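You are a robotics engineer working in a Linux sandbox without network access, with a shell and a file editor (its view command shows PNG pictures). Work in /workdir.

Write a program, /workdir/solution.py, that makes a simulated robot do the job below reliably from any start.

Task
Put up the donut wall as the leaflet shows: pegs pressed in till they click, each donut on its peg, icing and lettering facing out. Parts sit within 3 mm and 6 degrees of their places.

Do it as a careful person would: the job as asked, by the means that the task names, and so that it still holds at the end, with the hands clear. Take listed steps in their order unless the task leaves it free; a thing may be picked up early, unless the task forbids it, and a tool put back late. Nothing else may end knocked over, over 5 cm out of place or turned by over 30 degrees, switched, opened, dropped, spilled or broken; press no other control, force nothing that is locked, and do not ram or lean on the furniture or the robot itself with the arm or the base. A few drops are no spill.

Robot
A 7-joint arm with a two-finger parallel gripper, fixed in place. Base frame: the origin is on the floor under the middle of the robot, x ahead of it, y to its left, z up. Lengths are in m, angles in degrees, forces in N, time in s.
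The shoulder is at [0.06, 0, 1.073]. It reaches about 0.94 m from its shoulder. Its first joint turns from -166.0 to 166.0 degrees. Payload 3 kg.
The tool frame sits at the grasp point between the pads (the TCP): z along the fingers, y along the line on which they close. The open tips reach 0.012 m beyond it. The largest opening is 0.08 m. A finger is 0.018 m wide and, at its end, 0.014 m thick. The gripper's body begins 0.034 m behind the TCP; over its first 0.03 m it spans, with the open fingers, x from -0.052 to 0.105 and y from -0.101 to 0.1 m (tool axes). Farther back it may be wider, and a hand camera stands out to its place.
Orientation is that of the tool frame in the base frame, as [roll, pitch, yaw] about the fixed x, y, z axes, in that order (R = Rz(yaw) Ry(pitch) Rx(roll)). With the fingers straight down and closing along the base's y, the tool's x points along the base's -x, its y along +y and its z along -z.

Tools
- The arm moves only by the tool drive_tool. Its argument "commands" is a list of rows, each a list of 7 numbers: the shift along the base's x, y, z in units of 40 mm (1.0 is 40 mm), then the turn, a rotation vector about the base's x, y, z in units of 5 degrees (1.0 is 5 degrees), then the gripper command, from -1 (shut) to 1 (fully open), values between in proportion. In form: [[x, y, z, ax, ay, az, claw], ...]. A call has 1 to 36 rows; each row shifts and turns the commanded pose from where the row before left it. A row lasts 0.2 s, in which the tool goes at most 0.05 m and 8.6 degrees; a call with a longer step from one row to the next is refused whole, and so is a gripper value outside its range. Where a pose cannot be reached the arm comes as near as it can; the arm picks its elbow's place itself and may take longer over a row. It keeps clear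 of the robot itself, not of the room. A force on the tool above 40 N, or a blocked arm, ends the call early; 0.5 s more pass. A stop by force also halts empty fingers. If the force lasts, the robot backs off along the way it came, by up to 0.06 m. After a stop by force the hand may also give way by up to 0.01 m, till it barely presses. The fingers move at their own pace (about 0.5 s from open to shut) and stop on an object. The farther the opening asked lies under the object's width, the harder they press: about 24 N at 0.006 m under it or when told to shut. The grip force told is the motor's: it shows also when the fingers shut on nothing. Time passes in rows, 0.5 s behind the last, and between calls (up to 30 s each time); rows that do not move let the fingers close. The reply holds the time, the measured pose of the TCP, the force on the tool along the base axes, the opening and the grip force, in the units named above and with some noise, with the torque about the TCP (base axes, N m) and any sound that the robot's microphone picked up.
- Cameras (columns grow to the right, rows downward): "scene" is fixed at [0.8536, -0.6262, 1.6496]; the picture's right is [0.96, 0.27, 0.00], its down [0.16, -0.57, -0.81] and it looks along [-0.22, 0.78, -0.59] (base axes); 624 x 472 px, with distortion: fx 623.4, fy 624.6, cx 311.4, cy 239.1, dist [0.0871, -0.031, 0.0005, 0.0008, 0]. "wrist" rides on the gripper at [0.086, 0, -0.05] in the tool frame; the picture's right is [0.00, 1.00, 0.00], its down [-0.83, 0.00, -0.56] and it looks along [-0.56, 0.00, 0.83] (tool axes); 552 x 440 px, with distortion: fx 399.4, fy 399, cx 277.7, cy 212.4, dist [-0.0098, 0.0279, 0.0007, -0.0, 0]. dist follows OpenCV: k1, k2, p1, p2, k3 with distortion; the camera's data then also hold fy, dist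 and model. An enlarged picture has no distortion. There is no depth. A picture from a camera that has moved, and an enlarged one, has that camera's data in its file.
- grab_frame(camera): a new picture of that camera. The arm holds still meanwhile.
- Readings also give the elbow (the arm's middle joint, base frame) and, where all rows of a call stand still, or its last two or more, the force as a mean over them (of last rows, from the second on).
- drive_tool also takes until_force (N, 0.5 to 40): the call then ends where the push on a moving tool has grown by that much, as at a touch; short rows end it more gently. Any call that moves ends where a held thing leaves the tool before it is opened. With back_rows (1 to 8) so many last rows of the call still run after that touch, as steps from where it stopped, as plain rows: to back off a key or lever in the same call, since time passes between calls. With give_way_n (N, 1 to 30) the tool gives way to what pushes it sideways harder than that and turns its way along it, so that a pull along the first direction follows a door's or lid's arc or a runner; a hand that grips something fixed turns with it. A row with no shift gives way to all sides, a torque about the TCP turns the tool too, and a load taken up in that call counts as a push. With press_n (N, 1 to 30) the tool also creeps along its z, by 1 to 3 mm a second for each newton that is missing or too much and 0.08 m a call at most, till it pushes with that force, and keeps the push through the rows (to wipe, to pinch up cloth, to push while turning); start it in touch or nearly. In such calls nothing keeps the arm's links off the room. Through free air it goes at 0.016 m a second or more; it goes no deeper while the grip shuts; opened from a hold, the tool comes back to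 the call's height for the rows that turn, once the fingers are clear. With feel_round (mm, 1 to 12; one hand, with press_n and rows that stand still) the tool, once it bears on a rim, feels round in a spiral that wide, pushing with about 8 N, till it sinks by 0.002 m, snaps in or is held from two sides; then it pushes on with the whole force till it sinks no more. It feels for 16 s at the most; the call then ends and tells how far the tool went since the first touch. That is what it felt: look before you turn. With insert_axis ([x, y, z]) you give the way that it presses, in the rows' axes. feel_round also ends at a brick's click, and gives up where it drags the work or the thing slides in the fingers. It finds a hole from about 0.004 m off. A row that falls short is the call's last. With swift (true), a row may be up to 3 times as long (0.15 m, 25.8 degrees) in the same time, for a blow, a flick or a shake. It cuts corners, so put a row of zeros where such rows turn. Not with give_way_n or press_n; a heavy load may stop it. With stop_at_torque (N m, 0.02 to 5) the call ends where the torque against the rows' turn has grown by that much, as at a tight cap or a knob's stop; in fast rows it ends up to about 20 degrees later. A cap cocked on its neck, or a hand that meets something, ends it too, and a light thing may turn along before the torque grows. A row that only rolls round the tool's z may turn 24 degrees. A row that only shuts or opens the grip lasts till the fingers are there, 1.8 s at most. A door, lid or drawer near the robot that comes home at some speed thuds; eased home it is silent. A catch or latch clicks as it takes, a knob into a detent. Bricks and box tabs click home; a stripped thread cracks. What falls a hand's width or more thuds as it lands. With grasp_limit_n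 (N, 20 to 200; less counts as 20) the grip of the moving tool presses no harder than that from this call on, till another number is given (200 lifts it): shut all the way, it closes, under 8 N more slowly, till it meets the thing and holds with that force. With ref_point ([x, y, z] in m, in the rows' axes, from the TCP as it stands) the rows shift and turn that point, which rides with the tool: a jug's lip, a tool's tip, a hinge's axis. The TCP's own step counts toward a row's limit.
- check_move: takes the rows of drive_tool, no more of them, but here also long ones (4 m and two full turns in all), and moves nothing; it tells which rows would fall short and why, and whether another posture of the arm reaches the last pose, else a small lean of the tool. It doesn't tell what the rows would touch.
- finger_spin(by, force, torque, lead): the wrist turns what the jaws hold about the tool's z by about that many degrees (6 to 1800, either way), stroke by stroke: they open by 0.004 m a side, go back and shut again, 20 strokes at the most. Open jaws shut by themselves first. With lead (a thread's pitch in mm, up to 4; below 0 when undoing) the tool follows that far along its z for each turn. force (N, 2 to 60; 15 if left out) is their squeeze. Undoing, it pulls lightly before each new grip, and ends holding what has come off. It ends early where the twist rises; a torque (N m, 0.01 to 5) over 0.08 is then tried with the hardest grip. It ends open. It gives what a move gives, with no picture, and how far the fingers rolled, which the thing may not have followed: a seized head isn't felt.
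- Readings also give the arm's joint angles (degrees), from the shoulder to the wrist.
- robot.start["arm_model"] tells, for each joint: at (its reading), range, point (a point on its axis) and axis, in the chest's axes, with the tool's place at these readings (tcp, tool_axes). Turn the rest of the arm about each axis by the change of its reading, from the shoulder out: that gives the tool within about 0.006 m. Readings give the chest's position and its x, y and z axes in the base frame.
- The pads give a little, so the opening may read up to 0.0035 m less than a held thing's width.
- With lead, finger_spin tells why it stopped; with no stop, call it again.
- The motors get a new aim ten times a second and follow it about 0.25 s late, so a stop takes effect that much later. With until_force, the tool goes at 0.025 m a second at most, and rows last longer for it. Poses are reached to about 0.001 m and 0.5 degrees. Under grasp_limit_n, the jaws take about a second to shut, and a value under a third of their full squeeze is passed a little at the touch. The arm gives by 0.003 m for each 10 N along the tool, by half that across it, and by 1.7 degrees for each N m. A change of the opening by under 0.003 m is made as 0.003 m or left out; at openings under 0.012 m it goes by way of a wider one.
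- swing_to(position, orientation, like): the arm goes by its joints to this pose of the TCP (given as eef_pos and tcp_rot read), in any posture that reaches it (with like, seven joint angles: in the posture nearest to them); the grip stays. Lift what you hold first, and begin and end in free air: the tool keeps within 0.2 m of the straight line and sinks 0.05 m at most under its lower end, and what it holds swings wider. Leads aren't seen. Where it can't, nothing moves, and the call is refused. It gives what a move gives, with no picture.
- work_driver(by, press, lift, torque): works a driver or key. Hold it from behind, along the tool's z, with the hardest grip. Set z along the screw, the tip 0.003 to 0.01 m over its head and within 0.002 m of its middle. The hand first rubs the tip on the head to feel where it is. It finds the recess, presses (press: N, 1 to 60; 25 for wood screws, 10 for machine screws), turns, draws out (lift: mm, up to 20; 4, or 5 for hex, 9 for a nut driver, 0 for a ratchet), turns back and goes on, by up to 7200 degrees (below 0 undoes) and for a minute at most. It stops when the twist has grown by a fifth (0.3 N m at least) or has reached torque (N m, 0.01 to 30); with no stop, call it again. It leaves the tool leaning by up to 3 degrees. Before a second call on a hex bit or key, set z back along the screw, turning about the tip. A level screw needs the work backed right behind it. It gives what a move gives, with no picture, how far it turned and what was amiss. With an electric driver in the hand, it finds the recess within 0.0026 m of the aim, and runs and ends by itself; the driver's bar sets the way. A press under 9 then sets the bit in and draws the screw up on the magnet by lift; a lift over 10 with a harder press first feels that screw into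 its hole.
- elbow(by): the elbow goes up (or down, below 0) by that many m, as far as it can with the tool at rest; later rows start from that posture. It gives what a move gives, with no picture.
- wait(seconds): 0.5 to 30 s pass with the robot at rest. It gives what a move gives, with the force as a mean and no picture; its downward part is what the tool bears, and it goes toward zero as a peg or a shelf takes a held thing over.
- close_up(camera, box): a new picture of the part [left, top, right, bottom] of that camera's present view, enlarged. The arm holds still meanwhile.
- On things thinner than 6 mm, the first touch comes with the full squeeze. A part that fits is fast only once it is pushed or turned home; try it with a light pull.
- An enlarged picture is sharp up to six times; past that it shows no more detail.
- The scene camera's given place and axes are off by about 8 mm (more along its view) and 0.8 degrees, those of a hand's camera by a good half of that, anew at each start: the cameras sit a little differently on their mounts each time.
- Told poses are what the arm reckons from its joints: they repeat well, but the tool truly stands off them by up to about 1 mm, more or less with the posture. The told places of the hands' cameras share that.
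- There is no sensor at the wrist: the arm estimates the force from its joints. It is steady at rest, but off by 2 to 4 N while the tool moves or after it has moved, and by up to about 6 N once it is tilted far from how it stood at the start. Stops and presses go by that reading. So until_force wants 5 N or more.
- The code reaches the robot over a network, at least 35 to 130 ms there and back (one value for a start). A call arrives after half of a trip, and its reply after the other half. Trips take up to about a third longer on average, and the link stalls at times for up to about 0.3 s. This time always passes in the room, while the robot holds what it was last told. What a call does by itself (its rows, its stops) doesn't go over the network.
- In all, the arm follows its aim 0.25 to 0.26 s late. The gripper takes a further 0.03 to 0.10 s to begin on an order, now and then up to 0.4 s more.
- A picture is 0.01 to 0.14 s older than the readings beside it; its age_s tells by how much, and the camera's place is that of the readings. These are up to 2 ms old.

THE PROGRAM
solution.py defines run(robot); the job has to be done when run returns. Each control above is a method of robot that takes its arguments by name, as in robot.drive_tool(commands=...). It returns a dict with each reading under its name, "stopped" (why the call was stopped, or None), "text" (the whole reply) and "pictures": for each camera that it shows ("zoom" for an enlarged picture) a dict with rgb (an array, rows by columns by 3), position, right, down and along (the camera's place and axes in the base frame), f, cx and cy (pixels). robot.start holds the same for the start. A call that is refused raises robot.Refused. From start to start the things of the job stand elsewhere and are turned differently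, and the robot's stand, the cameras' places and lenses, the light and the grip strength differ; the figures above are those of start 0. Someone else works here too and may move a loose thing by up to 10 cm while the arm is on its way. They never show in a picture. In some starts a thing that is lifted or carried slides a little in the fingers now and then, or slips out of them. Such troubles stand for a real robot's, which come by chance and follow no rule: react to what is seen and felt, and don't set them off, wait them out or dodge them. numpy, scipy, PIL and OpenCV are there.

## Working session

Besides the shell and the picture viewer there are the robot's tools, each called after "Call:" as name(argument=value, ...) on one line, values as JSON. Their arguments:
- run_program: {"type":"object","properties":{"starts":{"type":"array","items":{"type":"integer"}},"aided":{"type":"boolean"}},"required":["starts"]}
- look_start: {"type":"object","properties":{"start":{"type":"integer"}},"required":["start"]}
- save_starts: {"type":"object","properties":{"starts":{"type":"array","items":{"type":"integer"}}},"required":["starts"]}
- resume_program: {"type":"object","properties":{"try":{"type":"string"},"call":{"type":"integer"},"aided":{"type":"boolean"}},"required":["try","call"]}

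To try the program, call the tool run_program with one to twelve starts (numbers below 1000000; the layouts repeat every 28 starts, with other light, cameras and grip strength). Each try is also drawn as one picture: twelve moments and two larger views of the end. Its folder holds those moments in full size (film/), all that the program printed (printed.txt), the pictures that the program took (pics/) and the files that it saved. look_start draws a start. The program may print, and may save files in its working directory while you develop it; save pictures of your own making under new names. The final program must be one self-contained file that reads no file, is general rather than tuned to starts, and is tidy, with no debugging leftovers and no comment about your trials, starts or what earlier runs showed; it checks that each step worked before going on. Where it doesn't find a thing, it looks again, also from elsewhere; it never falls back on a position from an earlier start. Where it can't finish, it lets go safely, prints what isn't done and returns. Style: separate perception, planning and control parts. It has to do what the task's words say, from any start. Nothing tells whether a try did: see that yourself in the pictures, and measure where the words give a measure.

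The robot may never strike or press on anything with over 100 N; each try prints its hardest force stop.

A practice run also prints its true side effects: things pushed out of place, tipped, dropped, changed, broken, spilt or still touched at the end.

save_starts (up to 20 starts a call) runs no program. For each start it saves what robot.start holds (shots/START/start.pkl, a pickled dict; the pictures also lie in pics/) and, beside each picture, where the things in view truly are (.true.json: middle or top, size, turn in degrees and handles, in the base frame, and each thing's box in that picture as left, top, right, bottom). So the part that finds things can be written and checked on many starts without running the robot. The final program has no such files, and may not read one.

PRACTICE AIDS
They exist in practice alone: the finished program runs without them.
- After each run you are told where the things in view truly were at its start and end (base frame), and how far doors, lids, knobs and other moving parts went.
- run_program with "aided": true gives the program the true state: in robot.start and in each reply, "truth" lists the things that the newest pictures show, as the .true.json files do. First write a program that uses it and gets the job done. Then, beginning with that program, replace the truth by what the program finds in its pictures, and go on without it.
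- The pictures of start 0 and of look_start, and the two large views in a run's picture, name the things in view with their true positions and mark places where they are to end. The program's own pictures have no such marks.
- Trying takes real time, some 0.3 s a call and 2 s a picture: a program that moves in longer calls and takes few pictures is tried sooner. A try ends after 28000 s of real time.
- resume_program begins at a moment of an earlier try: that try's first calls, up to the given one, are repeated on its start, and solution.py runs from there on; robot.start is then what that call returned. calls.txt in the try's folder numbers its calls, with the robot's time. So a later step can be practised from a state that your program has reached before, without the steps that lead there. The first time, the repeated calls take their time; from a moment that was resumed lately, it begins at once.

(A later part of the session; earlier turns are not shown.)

```bash
cd /workdir && sed -n 1,420p src/d3_job.py
```

```text
# ------------------------------------------------------------------------------------------------
# Control: the job
# ------------------------------------------------------------------------------------------------
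WALL = ("board", "foot")


class Job(Bench):
    """The leaflet's steps. Each raises Trouble if it did not work, and can then be tried again."""

    def __init__(self, robot):
        super().__init__(robot)
        self.foot = self.board = self.sign = self.peg_holder = None
        self.standing_pegs, self.silent_pegs, self.pegs_lost = [], [], 0
        self.board_up = self.sign_up = self.sign_handled = False
        self.pegs_in, self.donuts_on = set(), set()
        self.corners_tried, self.hole_offsets, self.flaws = [], [], []

    @property
    def seat(self):
        """Where the board stands in the foot."""
        return self.foot @ shift(SLOT_X, 0, FOOT[2] - SLOT[2])

    @property
    def ahead(self):
        return heading(self.foot[:, 0])

    # The foot ------------------------------------------------------------------------------------
    def find_the_foot(self):
        arm = self.arm
        arm.toward(shift(0, 0, max(1.15 - place(arm.tool)[2], 0)) @ arm.tool)
        for azimuth, distance in [*itertools.product((40, 5, 65, -20, 22), (0.62, 0.76)),
                                  *itertools.product((40, 5, 75, -25, 105, -55), (0.48,))]:
            target = SHOULDER * (1, 1, 0) + distance * bearing(azimuth) + TABLE_Z * Z
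            picture = self.view(target, [azimuth], [74, 66], 0.58, but=["foot"])
            foot = picture and find_foot(picture)
            if foot is not None:
                self.note_foot(foot)
                if self.table is None:
                    self.table, arm.gain = self.foot, white_balance([picture], foot)
                    self.room.furnish(self.table)
                return
        raise Missing("the marble foot was not found")

    def note_foot(self, foot):
        self.foot = standing(*place(foot)[:2], heading(foot[:, 0]))
        self.room.things["foot"] = [Box.on(self.foot, FOOT)]

    def calibrate_camera(self):
        pictures = []
        for azimuths, elevations, distance, roll in CALIBRATION_VIEWS:
            options = [Option(0.2 * (i + j) + 0.01 * abs(twist),
                              [viewpoint(carry(self.foot, FOOT[2] * Z), self.ahead + azimuth, elevation, distance,
                                         roll + twist)])
                       for i, azimuth in enumerate(azimuths) for j, elevation in enumerate(elevations)
                       for twist in either_way(30)]
            if self.begin([option for option in options if self.room.hand_gap(option.tools, 0.08)[0] > 0.02]):
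                pictures.append(self.look(but=["foot"]))
        foot, mount, support = calibrate(pictures, self.foot) if len(pictures) > 2 else (None, None, 0)
        if support < 0.75:
            self.find_the_foot()
            raise Trouble("the camera could not be calibrated on the foot")
        self.arm.mount, self.arm.gain = mount, white_balance(pictures, foot)
        self.note_foot(foot)

    # The board -----------------------------------------------------------------------------------
    def find_the_board(self):
        for picture in self.survey(["left"], but=["board", "board holder"]):
            board = find_board(picture)
            if board is not None:
                self.note_board(board)
                self.room.expect_unseen(0.06)
                return
        raise Missing("the board was not found")

    def note_board(self, board):
        self.board = board
        self.room.things["board"] = board_boxes(board)
        if apart(board, self.seat)[0] > 0.05:
            self.room.things["board holder"] = [Box.on(board @ shift(0, 0, -0.008), BOARD_HOLDER)]

    def see_board(self):
        """Measures the board from close by, wherever it stands."""
        picture = self.view(carry(self.board, 0.12 * Z), heading(self.board[:, 0]) + np.array(either_way(25, 45)),
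                            (50, 60), 0.36, but=[*WALL, "board holder"])
        if picture and apart(self.board, self.seat)[0] < 0.05:
            board = fit_wall(picture, [self.seat], range(len(HOLES)), (), 0.8)
            board = fit_board(picture, self.board) if board is None else board
        else:
            board = picture and find_board(picture)
        if board is None:
            self.find_the_board()
            raise Trouble("the board is not where it was")
        self.note_board(board)

    def board_ways(self, hold):
        """The options for bringing the board so held into the slot, by either corner."""
        return [Option(0, [self.seat @ shift(0, 0, 0.03) @ corner_first(side)[0] @ hold, self.seat @ hold], side)
                for side in (1, -1)]

    def take_board(self):
        arm, later = self.arm, self.room.supposing(board=[])
        option = self.begin(grasps(self.room, self.board, BOARD_HOLDS, 0.05, 0.06, 0.05),
                            lambda option: later.choose(self.board_ways(option.hold), option.joints))
        if not option:
            raise Trouble("the board is out of reach")
        self.look()  # DEV
        self.pinch(option.tools[1], 0.05, BOARD[0], board_boxes(self.board), upright=True)
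        hold = inverse(self.board) @ arm.tool
        self.room.things["board"] = []
        arm.move(shift(0, 0, 0.05) @ arm.aim, speed=0.08)
        if arm.opening < (BOARD[0] + TAB[0]) / 2:
            raise Trouble("the board has slid down in the fingers")
        return hold

    def slot_board(self, hold, side):
        """Lowers the held board into the slot. Returns how far above its seat it comes to bear."""
        arm = self.arm
        stages = [self.seat @ stage @ hold for stage in corner_first(side)]
        if all(arm.toward(stage, 0.02, until_force=14) for stage in stages):
            if arm.toward(shift(0, 0, -0.008) @ self.seat @ hold, 0.02, until_force=8):
                return np.inf
        print("board miss", (place(inverse(self.seat) @ arm.tool @ inverse(hold)) * 1000).round(1))  # DEV
        return place(inverse(self.seat) @ arm.tool @ inverse(hold))[2]

    def board_seated(self):
        way, twist = difference(np.eye(4), inverse(self.seat) @ self.board)
        print("board seen", (way * 1000).round(1), twist.round(1))  # DEV
        return np.linalg.norm(way[:2]) < 0.008 and way[2] < 0.004 and abs(twist[0]) < 1.2

    def put_up_board(self):
        arm = self.arm
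        self.note_board(self.board)
        self.see_board()
        if not self.board_seated():
            hold = self.take_board()
            option = self.begin([way._replace(cost=5 * self.corners_tried.count(way.hold))
                                 for way in self.board_ways(hold)])
            if not option:
                raise Trouble("the slot is out of reach")
            if not shows_foot(self.look(but=["foot"]), self.foot):
                self.put_back()
                self.note_board(self.board)
                self.find_the_foot()
                self.calibrate_camera()
                raise Trouble("the foot is not where it was")
            self.corners_tried.append(option.hold)
            if self.slot_board(hold, option.hold) > 0.01:
                arm.move(shift(0, 0, 0.05) @ arm.tool, speed=0.08)
                raise Trouble("the board did not go into the slot")
            self.note_board(arm.tool @ inverse(hold))
            self.let_go(0.05, 0.06)
            self.see_board()
            if not self.board_seated():
                raise Trouble("the board is not down in the slot")
        self.board_up = True
        self.note_wall(self.seat)

    # The wall as it stands -----------------------------------------------------------------------
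    def note_wall(self, board):
        """Takes over how the seated board leans, and enters what is on it."""
        self.board = self.seat @ turn(Y, np.clip(lean_of(board), -ROCK, ROCK))
        self.room.things.update({
            "board": board_boxes(self.board),
            "hung sign": [Box.on(self.board @ shift(0, 0, BOARD[2]), SIGN)] * self.sign_up,
            "hung pegs": [peg_box(on_wall(self.board, index)) for index in self.pegs_in],
            "hung donuts": [box for index in self.donuts_on for box in donut_boxes(donut_place(self.board, index))]})

    def see_wall(self, picture):
        """The board's pose as this picture has it."""
        board = fit_wall(picture, [self.seat, self.board], set(range(len(HOLES))) - self.pegs_in,
                         self.pegs_in - self.donuts_on)
        if board is None:
            raise Trouble("the board is not where it was")
        print("wall", (place(inverse(self.seat) @ board) * 1000).round(1), difference(np.eye(4), inverse(self.seat) @ board)[1].round(1))  # DEV
        self.note_wall(board)
        return board

    def wall_views(self, sides):
        """Pictures of the wall from the front and so far to the sides, in all of which the board is at self.board."""
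        pictures, boards = [], []
        for side in sides:
            picture = self.view(carry(self.seat, (-0.02, 0, 0.135)), self.ahead + side + np.array(either_way(10, 20)),
                                (45, 53, 61), 0.32, but=[*WALL, "hung sign", "hung donuts"])
            if picture:
                boards.append(self.see_wall(picture.behind(self.room.boxes_of("hung sign", "hung donuts"))))
                pictures.append(picture)
        if not pictures:
            raise Trouble("found no view of the wall")
        self.note_wall(self.seat @ turn(Y, np.mean([lean_of(board) for board in boards])))
        return [aligned(picture, board, self.board) for picture, board in zip(pictures, boards)]

    def for_the_hand(self, board):
        """Where the hand finds the board that the camera shows at this pose, going by the pegs that went in."""
        return board @ shift(0, *np.median(self.hole_offsets + [(0, 0.0012)], 0))

    # The sign ------------------------------------------------------------------------------------
    def find_standing_sign(self, everywhere):
        """The sign that stands on the table, facing as it does, or None."""
        surveys = self.survey(["left", "behind", "front"], everywhere=everywhere)
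        for sign in itertools.chain([self.sign], map(find_sign, surveys)):
            if sign is None or not self.on_table(sign):
                continue
            self.note_sign(sign)
            across = heading(sign[:, 0]) + (180 if sign[:2, 0] @ (place(sign) - SHOULDER)[:2] < 0 else 0)
            for sides in ([0, 180, 30, -30, 150, -150], [180, 45, -45, 135, -135]):
                picture = self.view(carry(sign, 0.02 * Z), across + np.array(sides), (55, 65, 42), 0.22)
                for close in (find_sign(picture), fit_sign(picture, sign)) if picture else ():
                    facing = None if close is None else lettering(picture, close)
                    if facing is not None:
                        return facing
        return None

    def find_fallen_sign(self):
        """The sign, however it lies, or None."""
        first = [] if self.sign is None else [carry(self.sign, SIGN[2] / 2 * Z)]
        for sign, pictures in self.find_fallen(sign_shape(), self.survey(["behind", "left", "front"]), [], first):
            for read in (lettering, slotted):
                readings = [] if sign is None else [read(picture, sign) for picture in pictures]
                sign = next((told for told in readings if told is not None), None)
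            if sign is not None:
                self.note_sign(sign)
                with contextlib.suppress(Missing):
                    self.find_the_pegs()
                return sign
        return None

    def find_the_sign(self):
        sign = None if self.sign_handled else self.find_standing_sign(everywhere=True)
        self.note_sign(self.find_fallen_sign() if sign is None else sign)
        if self.sign is None:
            raise Missing("the sign was not found")

    def note_sign(self, sign):
        self.sign = sign
        self.room.things["sign"] = [] if sign is None else [Box.on(sign, SIGN)]

    def sign_way(self, hold):
        tools = [self.seat @ shift(0, 0, BOARD[2] + rise) @ hold for rise in (0.04, 0)]
        clear = box_gaps(np.array(tools), HAND_BOXES + finger_boxes(0.05), [Box.on(self.seat, BOARD)]).min() > 0.004
        return [Option(0, tools)] * bool(clear)

    def sign_grasp(self, room, sign):
        """The grasp that takes the sign from this pose straight to its tab, or None."""
        holds = SIGN_HOLDS if sign[2, 2] > 0.9 else [(cost, hold) for cost, hold in SIGN_END_HOLDS
                                                     if abs(hold[0, 1]) > 0.99 and hold[2, 3] > SIGN[2] / 2]
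        options = grasps(room.supposing(sign=[Box.on(sign, SIGN)]), sign, holds, 0.05, 0.06, 0.05)
        return room.choose(options, self.arm.joints,
                           lambda option: room.choose(self.sign_way(option.hold), option.joints))

    def take_sign(self, option, width):
        """Returns the hold in which the sign ends up."""
        arm, up = self.arm, np.abs(self.sign[2, :3]).round(1)
        arm.travel(option.joints)
        picture = self.look()
        sign = fit_sign(picture, self.sign, np.r_[0.003 * (1 - up), up], 0.005)
        if sign is None and not lies_there(picture, sign_shape(), self.sign):
            raise Trouble("the sign is not where it was")
        tool = (self.sign if sign is None else sign) @ option.hold
        sign, self.sign_handled = tool @ inverse(pinched(option.hold)), True
        self.pinch(tool, width, between_fingers(SIGN, option.hold), [Box.on(sign, SIGN)], upright=sign[2, 2] > 0.9)
        hold = inverse(sign) @ arm.tool
        self.room.things["sign"] = []
        arm.move(shift(0, 0, 0.05) @ arm.aim, speed=0.1)
        return hold

    def fetch_sign(self):
        """Brings the sign to a handier spot. One that has fallen is stood on end, to be taken upright from there."""
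        upright, table = self.sign[2, 2] > 0.9, self.see_table()
        later = self.room.supposing(board=board_boxes(self.seat), sign=[])
        for width, back in ((0.075, 0.06), (0.07, 0.05), (0.062, 0.04)):
            options = grasps(self.room, self.sign, SIGN_FETCHES if upright else SIGN_END_HOLDS, width, back, 0.05)
            option, spot = self.plan_move(table, options,
                                          lambda hold: (np.eye(4) if upright else on_end(hold), pinched(hold)),
                                          lambda sign: [Box.on(sign, SIGN)], lambda sign: self.sign_grasp(later, sign))
            if option:
                self.take_sign(option, width)
                self.put_down(spot)
                self.note_sign(spot.hold)
                self.sign_handled = not upright
                return
        raise Trouble("the sign is out of reach")

    def ready_sign(self):
        """Fetches the sign beforehand if the board, once it is up, would be in the way."""
        self.note_sign(self.find_fallen_sign() if self.sign_handled else self.find_standing_sign(everywhere=False))
        if self.sign is not None and not self.sign_grasp(self.room.supposing(board=board_boxes(self.seat)), self.sign):
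            self.fetch_sign()

    def sign_error(self, pictures):
        """How far the sign is off its place on the tab, or None if it is not there."""
        home = self.board @ shift(0, 0, BOARD[2])
        sign = fit_hung_sign(pictures, home)
        print("sign seen", sign is not None and [part.round(4) for part in difference(np.eye(4), inverse(home) @ sign)])  # DEV
        return None if sign is None else apart(sign, home)

    def put_up_sign(self):
        if self.sign_up:
            return
        arm = self.arm
        self.find_the_sign()
        option = self.sign_grasp(self.room, self.sign)
        if not option:
            self.fetch_sign()
            raise Trouble("the sign had to be set down anew first")
        hold = self.take_sign(option, 0.05)
        option = self.begin(self.sign_way(hold))
        if not option:
            raise Trouble("the tab is out of reach")
        seated = option.tools[1]
        arm.arrive(shift(0, 0, TAB[2] + 0.005) @ seated)
        arm.toward(shift(0, 0, -0.004) @ seated, 0.02, until_force=7)
        for feel in (3, 6):
            print("sign miss", (difference(seated, arm.tool)[0] * 1000).round(1))  # DEV
            if difference(seated, arm.tool)[0][2] > 0.006:
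                arm.press(8, -Z, feel)
        if difference(seated, arm.tool)[0][2] > 0.008:
            arm.move(shift(0, 0, 0.03) @ arm.tool, speed=0.05)
            raise Trouble("the sign did not go onto the tab")
        self.sign_up = True
        self.note_sign(None)
        self.note_wall(self.board)
        self.let_go(0.05, 0.06)
        self.sign_error(self.wall_views([0]))

    # The pegs ------------------------------------------------------------------------------------
    def find_the_pegs(self):
        for holder in itertools.chain([self.peg_holder], map(find_peg_holder, self.survey(["left", "front"]))):
            if holder is None or not self.on_table(holder):
                continue
            for picture in itertools.islice(self.close_views(carry(holder, 0.03 * Z), 0.25), 2):
                close = find_peg_holder(picture)
                if close is not None:
                    seats = [close @ shift(seat) for seat in PEG_SEATS]
                    self.peg_holder = close
                    self.note_pegs([seat for seat in seats if shows_peg(picture, seat) is not False])
                    self.room.expect_unseen(0.022)
                    return
        raise Missing("the pegs were not found")

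    def note_pegs(self, pegs):
        self.standing_pegs = pegs
        self.room.things["pegs"] = [Box.on(self.peg_holder, PEG_HOLDER)] + [peg_box(peg) for peg in pegs]

    def peg_ways(self, hold):
        """The ways for a peg so held into a free hole, rolled as the hand needs; best with the camera on top."""
        options = []
        for rank, index in enumerate(index for index in PEG_ORDER if index not in self.pegs_in):
            for roll in range(0, 360, 15):
                rolled = turn(Z, roll) @ upright_hold(hold)
                tools = [on_wall(self.seat, index, out) @ rolled for out in (0.06, 0)]
                tools.append(tools[1] @ shift(0, 0, -0.06))
                gap = self.room.hand_gap(tools, 0.03).min()
                if gap > 0.003:
                    options.append(Option(rank + 25 * (0.15 - place(rolled @ CAMERA)[0]) + 0.02 * min(roll, 360 - roll)
                                          + 200 * max(0.008 - gap, 0), tools, (index, rolled)))
        return options

    def grip_peg(self, peg, hold, width=0.03):
        """Takes and lifts the peg. Returns the hold."""
        arm = self.arm
        self.pinch(peg @ hold, width, between_fingers(PEG_SIZE, hold), [peg_box(peg)])
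        hold = inverse(peg) @ arm.tool
        self.lift(0.075)
        return hold

    def take_standing_peg(self, pegs):
        """Returns the hold, and the pegs that are left. Till they are noted again, none counts as known."""
        options, everyone = [], self.standing_pegs
        holds = sum((holds for holds in PEG_HOLDS_BY_TILT if self.room.choose(self.peg_ways(holds[0][1]), None)), [])
        for peg in pegs:
            rank = 8 * carry(inverse(self.foot), place(peg))[1] + 3 * self.mishaps_at(peg)
            options += [option._replace(cost=option.cost + rank, hold=(peg, option.hold))
                        for option in grasps(self.room, peg, holds, 0.03, 0.055, 0.03)]
        option = self.begin(options)
        self.standing_pegs = []
        if not option:
            self.mishaps += pegs
            raise Trouble("no peg is within reach")
        guess, hold = option.hold
        self.mishaps.append(guess)
        peg = fit_peg(self.look(), guess, 0.003, 0)
        if peg is None:
            raise Trouble("the peg is not where it was")
        hold, others = self.grip_peg(peg, hold), [other for other in everyone if other is not guess]
        self.note_pegs(others)
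        self.standing_pegs = []
        return hold, others

    def fallen_peg_grasp(self, peg):
        """The grasp that takes a peg from this pose straight to a hole, or None."""
        room = self.room.supposing(fallen=[peg_box(peg)])
        return room.choose_first(grasps(room, peg, FALLEN_PEG_HOLDS, 0.03, 0.055, 0.03), self.arm.joints,
                                 lambda option: self.room.choose(self.peg_ways(option.hold), option.joints))[0]

    def take_fallen_peg(self, others):
        """Takes a peg that is none of these, and returns the hold. One that lies awkwardly is only moved."""
        self.note_pegs(others)
        self.standing_pegs = []
        known = self.room.boxes_of("hung pegs", "hung donuts", "donuts") + [peg_box(other) for other in others]
        for peg, _ in self.find_fallen(peg_shape(), self.survey(["front", "left"]), known):
            peg = peg @ turn(Z, heading(-peg[2]))
            option, spot = self.fallen_peg_grasp(peg), None
            if not option:
                option, spot = self.plan_move(self.see_table(), grasps(self.room, peg, PEG_FETCHES, 0.066, 0.055, 0.03),
                                              on_its_side, lambda rest: [peg_box(rest)], self.fallen_peg_grasp)
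            if option:
                self.arm.travel(option.joints)
                if not lies_there(self.look(), peg_shape(), peg):
                    raise Trouble("the peg is not where it was")
                hold = self.grip_peg(peg, option.hold, 0.066 if spot else 0.03)
                if not spot:
                    return hold
                self.put_down(spot)
                raise Trouble("the peg had to be set down anew first")
        self.pegs_lost = len(HOLES) - len(self.pegs_in) - len(others)
        raise Missing("no peg was found within reach")

    def push_home(self, hole, hold, feel):
```

```bash
cd /workdir && sed -n 420,800p src/d3_job.py
```

```text
    def push_home(self, hole, hold, feel):
        """Presses the held peg into the hole till it clicks. Returns whether it stays; if not, it is out again."""
        arm, axis = self.arm, -hole[:3, 2]
        near, touching = (hole @ shift(0, 0, PEG_TENON + gap) @ hold for gap in (0.008, 0))
        arm.arrive(near, point=place(inverse(hold)))
        arm.clicked = False
        arm.toward(touching, 0.02, until_force=8)
        for newtons, spiral in ((8, feel), (10, None), (13, None), (13, 2), (16, None)):
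            if not arm.clicked:
                arm.press(newtons, axis, spiral)
        print("peg", arm.clicked, (place(inverse(hole) @ arm.tool @ inverse(hold)) * 1000).round(1))  # DEV
        if arm.clicked:
            return True
        arm.toward(shift(-0.005 * axis) @ arm.tool, 0.02)
        if arm.toward(near, 0.02, until_force=10):
            return False
        arm.press(13, axis)
        arm.press(18, axis, 2)
        return arm.clicked or carry(inverse(hole), place(arm.tool @ inverse(hold)))[2] < 0

    def take_peg(self):
        """Returns the hold, and the pegs left in the holder. A fallen peg comes first, since it may be in the way."""
        if not self.standing_pegs:
            self.find_the_pegs()
        pegs = [peg for peg in self.standing_pegs if self.mishaps_at(peg) < 3]
        if pegs and len(pegs) + len(self.pegs_in) + self.pegs_lost >= len(HOLES):
            return self.take_standing_peg(pegs)
        return self.take_fallen_peg(pegs), pegs

    def press_peg(self):
        arm = self.arm
        hold, others = self.take_peg()
        option = self.begin(self.peg_ways(hold))
        if not option:
            raise Trouble("no hole is within reach")
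        index, hold = option.hold
        for feel in (3, 5, 7):
            picture = self.look(but=[*WALL, "load"])
            board = self.see_wall(picture.behind([box.moved(picture.tool) for box in arm.load.boxes]))
            hole = pose(on_wall(self.seat @ turn(Y, ROCK / 2), index)[:3, :3],
                        place(on_wall(self.for_the_hand(board), index)))
            if self.push_home(hole, hold, feel):
                break
            arm.move(option.tools[0])
        else:
            raise Trouble("the peg did not click in")
        self.hole_offsets.append(carry(inverse(board), place(arm.tool @ inverse(hold)))[1:] - HOLES[index])
        self.pegs_in.add(index)
        self.silent_pegs += [index] * (not arm.clicked)
        self.note_pegs(others)
        self.note_wall(self.board)
        arm.toward(shift(0.002 * hole[:3, 2]) @ arm.tool, 0.02)
        self.let_go(0.03, 0.06)

    # The donuts ----------------------------------------------------------------------------------
    def measure_donut(self, face, guess):
        """The loose donut as two close pictures show it, and one of the pictures; or None if it is not there."""
        pictures = []
        for picture in self.close_views(place(guess), 0.16, (48, 58, 38, 68)):
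            near = [donut for other, donut in self.see_donuts(picture) if other == face
                    and apart(donut, guess)[0] < 0.02]
            if near:
                pictures, guess = pictures + [picture], near[0]
            if len(pictures) == 2 or len(self.other_donuts(guess)) == len(self.loose_donuts):
                break
        donut, support = best_donut(pictures, guess, face) if pictures else (guess, 0)
        print("measured", face, place(donut), np.degrees(np.arccos(donut[2, 2])).round(), len(pictures), round(support, 2))  # DEV
        if support > 0.45:
            donut = along_axis(Z if donut[2, 2] > np.cos(np.radians(4.5)) else donut[:3, 2], place(donut))
            return above_table(donut, donut_shape(face)), pictures[0]
        self.note_donuts(self.other_donuts(guess))
        return None

    def flat_donut(self, colour):
        """The handiest of the known donuts that lie with this icing up, as measure_donut gives it."""
        for _ in range(4):
            known = sorted((donut for face, donut in self.loose_donuts if face == colour),
                           key=lambda donut: apart(donut, shift(SHOULDER))[0] + self.mishaps_at(donut))
            measured = known and self.measure_donut(colour, known[0])
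            if measured:
                return measured
        return None

    def short_of(self, colour):
        """Whether more donuts of this colour have yet to be hung than are known to lie with their icing up."""
        return (sum(face == colour for face, _ in self.loose_donuts)
                + sum(ICINGS[index] == colour for index in self.donuts_on)
                < ICINGS.count(colour))

    def donut_search(self, colour, everywhere, known):
        """Wide pictures, for as long as a donut of this colour is missing. Keeps the others' boxes in `known`."""
        surveys = self.survey(["right", "front"], everywhere=everywhere)
        while self.short_of(colour) and (picture := next(surveys, None)):
            self.see_donuts(picture)
            known[:] = self.room.boxes_of("hung pegs", "hung donuts") + [
                box for face, donut in self.loose_donuts if face != "dough" for box in donut_boxes(donut)]
            if self.short_of(colour):
                yield picture

    def fallen_donut(self, colour):
        """A missing donut of this colour, however it lies, and a picture of it; or None."""
        known = []
        list(self.donut_search(colour, False, known))
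        for donut, close in self.find_fallen(donut_shape(colour), self.donut_search(colour, True, known), known):
            if donut[2, 2] < 0.8 or face_of(close[0], donut) in (colour, None):
                return donut, close[0]
        return None

    def find_a_donut(self, colour):
        """A fallen donut comes first, since it would be in the way of the others."""
        for find in (self.fallen_donut, self.flat_donut) * 2:
            if found := find(colour):
                return found
        raise Missing(f"no {colour} donut was found")

    def without(self, donut):
        """The room as it will be once this donut is taken."""
        return self.room.supposing(donuts=[box for _, other in self.other_donuts(donut) for box in donut_boxes(other)])

    def donut_grasps(self, donut, picture, holds):
        """Grasps of the donut; those that bring a fingertip down on the slate cost more."""
        options = []
        for option in grasps(self.without(donut), donut, holds, 0.07, 0.06, 0.06):
            tips = carry(option.tools[1], grid([-0.011, 0, 0.011], [-0.052, -0.04, -0.03, 0.03, 0.04, 0.052], [0.012]))
            low = tips[:, 2].min() < TABLE_Z + 0.008
            options.append(option._replace(cost=option.cost + 12 * low * slate_share(picture, tips)))
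        return options

    def clasp(self, donut, tool, width):
        """Takes gentle hold of a donut. Returns a function that tells the hold from a picture, or None if it cannot."""
        arm = self.arm
        self.descend(tool, width)
        for opening, enough in ((0.0503, 0.8), (0.049, 0.4)):
            arm.grip(0.058, 20)
            arm.grip(opening, 20)
            squeezes = []
            for _ in range(4):
                arm.rest(0.5)
                squeezes.append(arm.squeeze)
            print("clasp", arm.opening, squeezes)  # DEV
            if np.mean(squeezes[1:]) > enough:
                break
        else:
            self.let_go(width, 0.06)
            raise Trouble("the fingers missed the donut")
        hold, first = upright_hold(inverse(donut) @ arm.tool), arm.look()

        def hold_in(picture):
            motion = slid(first, picture, hold)
            return None if motion is None else inverse(motion) @ hold

        self.hold(donut_boxes(donut), lambda: arm.feels_something() or hold_in(arm.look()) is not None)
        return hold_in

    def take_donut(self, colour, donut, option):
        arm = self.arm
        arm.travel(option.joints)
        self.mishaps.append(donut)
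        picture = self.look()
        if not lies_there(picture, donut_shape(colour), donut):
            self.see_donuts(picture)
            raise Trouble("the donut is not where it was")
        hold_in = self.clasp(donut, option.tools[1], 0.07)
        self.note_donuts(self.other_donuts(donut))
        self.lift(0.06)
        return hold_in

    def lay_out_donut(self, colour, donut, picture):
        """Takes a donut that cannot be hung as it lies, and lays it on a free spot with the icing up."""
        table = self.see_table()
        options = [option._replace(cost=option.cost + laying(upright_hold(option.hold))[0])
                   for option in self.donut_grasps(donut, picture, TURNING_HOLDS + DONUT_HOLDS + LEDGE_HOLDS)]
        option, spot = self.plan_move(table, options, lambda hold: (laying(upright_hold(hold))[1], upright_hold(hold)),
                                      lambda rest: donut_boxes(shift(place(rest))))
        if not option:
            self.mishaps.append(donut)
            raise Trouble("found no way to lay the donut out")
        print("lay out", option.cost, upright_hold(option.hold)[2], laying(upright_hold(option.hold))[1][2])  # DEV
        self.take_donut(colour, donut, option)
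        self.put_down(spot)
        self.see_donuts(next(self.close_views(place(spot.hold), 0.3), None) or self.look())

    def donut_way(self, room, index, hold):
        tools = [on_wall(self.board, index, out) @ upright_hold(hold) for out in (0.085, DONUT_STANDOFF)]
        return [Option(0, tools)] if room.hand_gap(tools, 0.064, but=["hung donuts"]).min() > 0.002 else []

    def allowing_for(self, peg, hold, slid_hold):
        """The hold to go by once the donut has slid: its shift, and as much of its turn as the hand has room for."""
        twist = difference(inverse(hold), inverse(slid_hold))[1]
        holds = [inverse(nudge([*place(inverse(slid_hold)), *share * twist]) @ pose(hold[:3, :3].T))
                 for share in (1, 0.7, 0.4, 0)]
        gaps = self.room.hand_gap([peg @ shift(0, 0, DONUT_STANDOFF) @ other for other in holds], 0.055,
                                  but=["hung donuts"])
        return holds[np.argmax(np.minimum(gaps, 0.002))]

    def checked(self, hold):
        """The hold that a picture has shown; raises if it has shown none."""
        if hold is not None:
            return hold
        if self.arm.load.present and self.arm.load.present():
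            raise Trouble("the donut has slid too far in the fingers")
        self.arm.load = Load()
        raise Dropped("the donut has left the fingers")

    def bring_donut(self, peg, standoff, hold, hold_in, speed):
        """Brings the held donut onto the peg's axis, so far from the board, and makes up for a slide on the way."""
        for _ in range(2):
            self.arm.arrive(peg @ shift(0, 0, standoff) @ hold, speed, place(inverse(hold)))
            now = self.checked(hold_in(self.arm.look()))
            if apart(inverse(now), inverse(hold))[0] < 0.001:
                break
            hold = self.allowing_for(peg, hold, now)
        return hold

    def release_donut(self, peg, hold, hold_in):
        """Brings the held donut, which is round the peg or before it, to its place, and lets go of it there."""
        self.arm.load = self.arm.load._replace(present=None)
        with contextlib.suppress(Trouble):
            self.bring_donut(peg, DONUT_STANDOFF, hold, hold_in, 0.04)
        self.let_go(0.064, 0.08)

    def hang_donut(self, index):
        arm, colour = self.arm, ICINGS[index]
        donut, picture = self.find_a_donut(colour)
        icing_up = donut[2, 2] > 0.6 and face_of(picture, donut) == colour
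        options = self.donut_grasps(donut, picture, DONUT_HOLDS) if icing_up else []
        room = self.without(donut)
        option = room.choose(options, arm.joints,
                             lambda option: room.choose(self.donut_way(room, index, option.hold), option.joints))
        if not option:
            self.lay_out_donut(colour, donut, picture)
            raise Trouble("the donut had to be laid out first")
        hold_in = self.take_donut(colour, donut, option)
        if not self.begin(self.donut_way(self.room, index, option.hold)):
            raise Trouble("the peg is out of reach")
        picture = self.look(but=[*WALL, "load"])
        hold = self.checked(hold_in(picture))
        board = self.see_wall(picture.behind([box.moved(picture.tool) for box in arm.load.boxes]))
        peg = on_wall(self.for_the_hand(board), index)
        hold = self.bring_donut(peg, 0.058, self.allowing_for(peg, upright_hold(option.hold), hold), hold_in, 0.08)
        self.release_donut(peg, hold, hold_in)
        if face_of(self.look(but=WALL), donut_place(board, index)) != colour:
            if fit_hung_donut(self.wall_views([-30, 30]), self.board, index) is None:
                raise Dropped("the donut did not stay on its peg")
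        self.donuts_on.add(index)
        self.note_wall(self.board)

    # Truing up -----------------------------------------------------------------------------------
    def move_donut(self, index, donut):
        """Takes hold of a hung donut again and brings it to its place."""
        room = self.room.supposing(**{"hung donuts": [box for other in self.donuts_on - {index}
                                                      for box in donut_boxes(donut_place(self.board, other))]})
        holds = [(cost + 3 * shallow, hold) for shallow in (0, 1)
                 for cost, hold in round_holds(0.004 + 0.003 * shallow, either_way(12, 24))
                 if hold[1, 1] < -0.999]
        offset = inverse(on_wall(self.board, index)) @ donut
        offset = pose(turn(X, difference(np.eye(4), offset)[1][0])[:3, :3], (-DONUT_SAG, 0, offset[2, 3]))
        option = self.begin(grasps(room, on_wall(self.board, index) @ offset, holds, 0.066, 0.07, 0))
        if not option:
            raise Trouble("the hung donut is out of reach")
        peg = on_wall(self.for_the_hand(self.see_wall(self.look(but=WALL))), index)
        hold_in = self.clasp(peg @ offset, peg @ offset @ option.hold, 0.066)
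        self.arm.load = Load()
        self.arm.arrive(peg @ shift(DONUT_SAG, 0, 0) @ offset @ option.hold, 0.02)
        self.release_donut(peg, option.hold, hold_in)

    def right_board(self):
        """Pushes the board back by the end of its top middle peg; let go, it settles upright in the slot."""
        arm = self.arm
        tools = [[on_wall(self.for_the_hand(self.seat), 1, PEG_BODY + 0.012 + out) @ downward((0, 0, 0), 0)
                  @ turn(Y, tilt)
                  for out in (0.05, 0.014, -0.002)] for tilt in either_way(15)]
        option = self.begin([Option(rank, way) for rank, way in enumerate(tools)])
        if not option:
            raise Trouble("the board is out of reach")
        arm.grip(0)
        arm.arrive(option.tools[1])
        arm.toward(option.tools[2], 0.01, until_force=9)
        arm.press(6, self.foot[:3, 0])
        arm.move(option.tools[0], speed=0.05)
        arm.grip(0.05)

    def inspect(self, allowed):
        """Measures the wall and notes its flaws. Returns the donuts that are further off than allowed."""
        pictures, astray, self.flaws = self.wall_views([-30, 30, 0]), {}, []
        if self.sign_up and self.sign_error(pictures) is None:
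            self.flaws.append("the sign is not seen on its tab")
        for index in sorted(self.donuts_on):
            donut = fit_hung_donut(pictures, self.board, index)
            if donut is None:
                print("donut", index, "not seen")  # DEV
                if all(face_of(picture, donut_place(self.board, index)) != ICINGS[index] for picture in pictures):
                    self.donuts_on.remove(index)
                else:
                    self.flaws.append(f"donut {index + 1} could not be measured")
                continue
            way, twist = difference(np.eye(4), inverse(donut_place(self.board, index)) @ donut)
            print("donut", index, (way * 1000).round(1), twist.round(1))  # DEV
            if abs(way[2]) > allowed or abs(twist[0]) > 3.5:
                astray[index] = donut
            if abs(way[2]) > 0.003 or abs(twist[0]) > 6:
                self.flaws.append(f"donut {index + 1} is off its place")
        print("lean", round(lean_of(self.board), 2))  # DEV
        self.note_wall(self.board)
        return astray

    # The whole -----------------------------------------------------------------------------------
    def attempt(self, step, *arguments, tries=6):
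        """Tries a step till it works. Returns whether it did."""
        while tries > 0:
            try:
                step(*arguments)
                return True
            except (Trouble, ArithmeticError, LookupError, ValueError, cv2.error) as trouble:
                print(f"{step.__name__.replace('_', ' ')}: {trouble}")
                if not isinstance(trouble, Trouble): import traceback; print("FAIL", traceback.format_exc())  # DEV
                tries -= 3 if isinstance(trouble, Missing) else 1
                if isinstance(trouble, Dropped):
                    self.arm.rest(2)
                    self.arm.robot.grab_frame(camera="scene")  # DEV
                    self.look()  # DEV
            if self.arm.load.boxes:
                with contextlib.suppress(Trouble):
                    self.put_back()
        return False

    def hang_donuts(self, count):
        """Hangs the donuts that are missing on the first so many pegs, and trues up all that hang."""
        for allowed in (0.0014, 0.0019, 0.0024, 1):
            for index in sorted((self.pegs_in & set(range(count))) - self.donuts_on):
                self.attempt(self.hang_donut, index, tries=9)
            hung = len(self.donuts_on)
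            astray = self.inspect(allowed)
            if allowed == 1 or not astray and len(self.donuts_on) == hung:
                break
            for index, donut in astray.items():
                self.attempt(self.move_donut, index, donut, tries=1)
        if lean_of(self.board) < -0.65 and 1 in self.pegs_in:
            self.attempt(self.right_board, tries=2)
            self.inspect(1)

    def do(self):
        if not all(self.attempt(step) for step in (self.find_the_foot, self.find_the_board, self.calibrate_camera)):
            return
        self.attempt(self.ready_sign, tries=3)
        if not self.attempt(self.put_up_board):
            return
        self.attempt(self.put_up_sign, tries=9)
        for _ in HOLES:
            self.attempt(self.press_peg, tries=9)
        for count in (3, 6):
            self.attempt(self.hang_donuts, count, tries=2)

    def stand_clear(self):
        """Sets down whatever is still held, and takes the hand away from it."""
        with contextlib.suppress(Trouble):
            if self.arm.load.boxes:
                self.put_back()
        with contextlib.suppress(Trouble):
            self.arm.get_clear()

    def undone(self):
        """What is missing from the wall, or amiss on it."""
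        holes = range(len(HOLES))
        return (["the board is not in the foot"] * (not self.board_up)
                + ["the sign is not on its tab"] * (not self.sign_up)
                + [f"peg {index + 1} is not in" for index in holes if index not in self.pegs_in]
                + [f"peg {index + 1} did not click" for index in self.silent_pegs]
                + [f"donut {index + 1} ({ICINGS[index]}) is not hung" for index in holes if index not in self.donuts_on]
                + self.flaws)


def run(robot):
    job = Job(robot)
    try:
        job.do()
    finally:
        job.stand_clear()
        print("Not done: " + "; ".join(job.undone()) if job.undone() else "The donut wall is up.")
```

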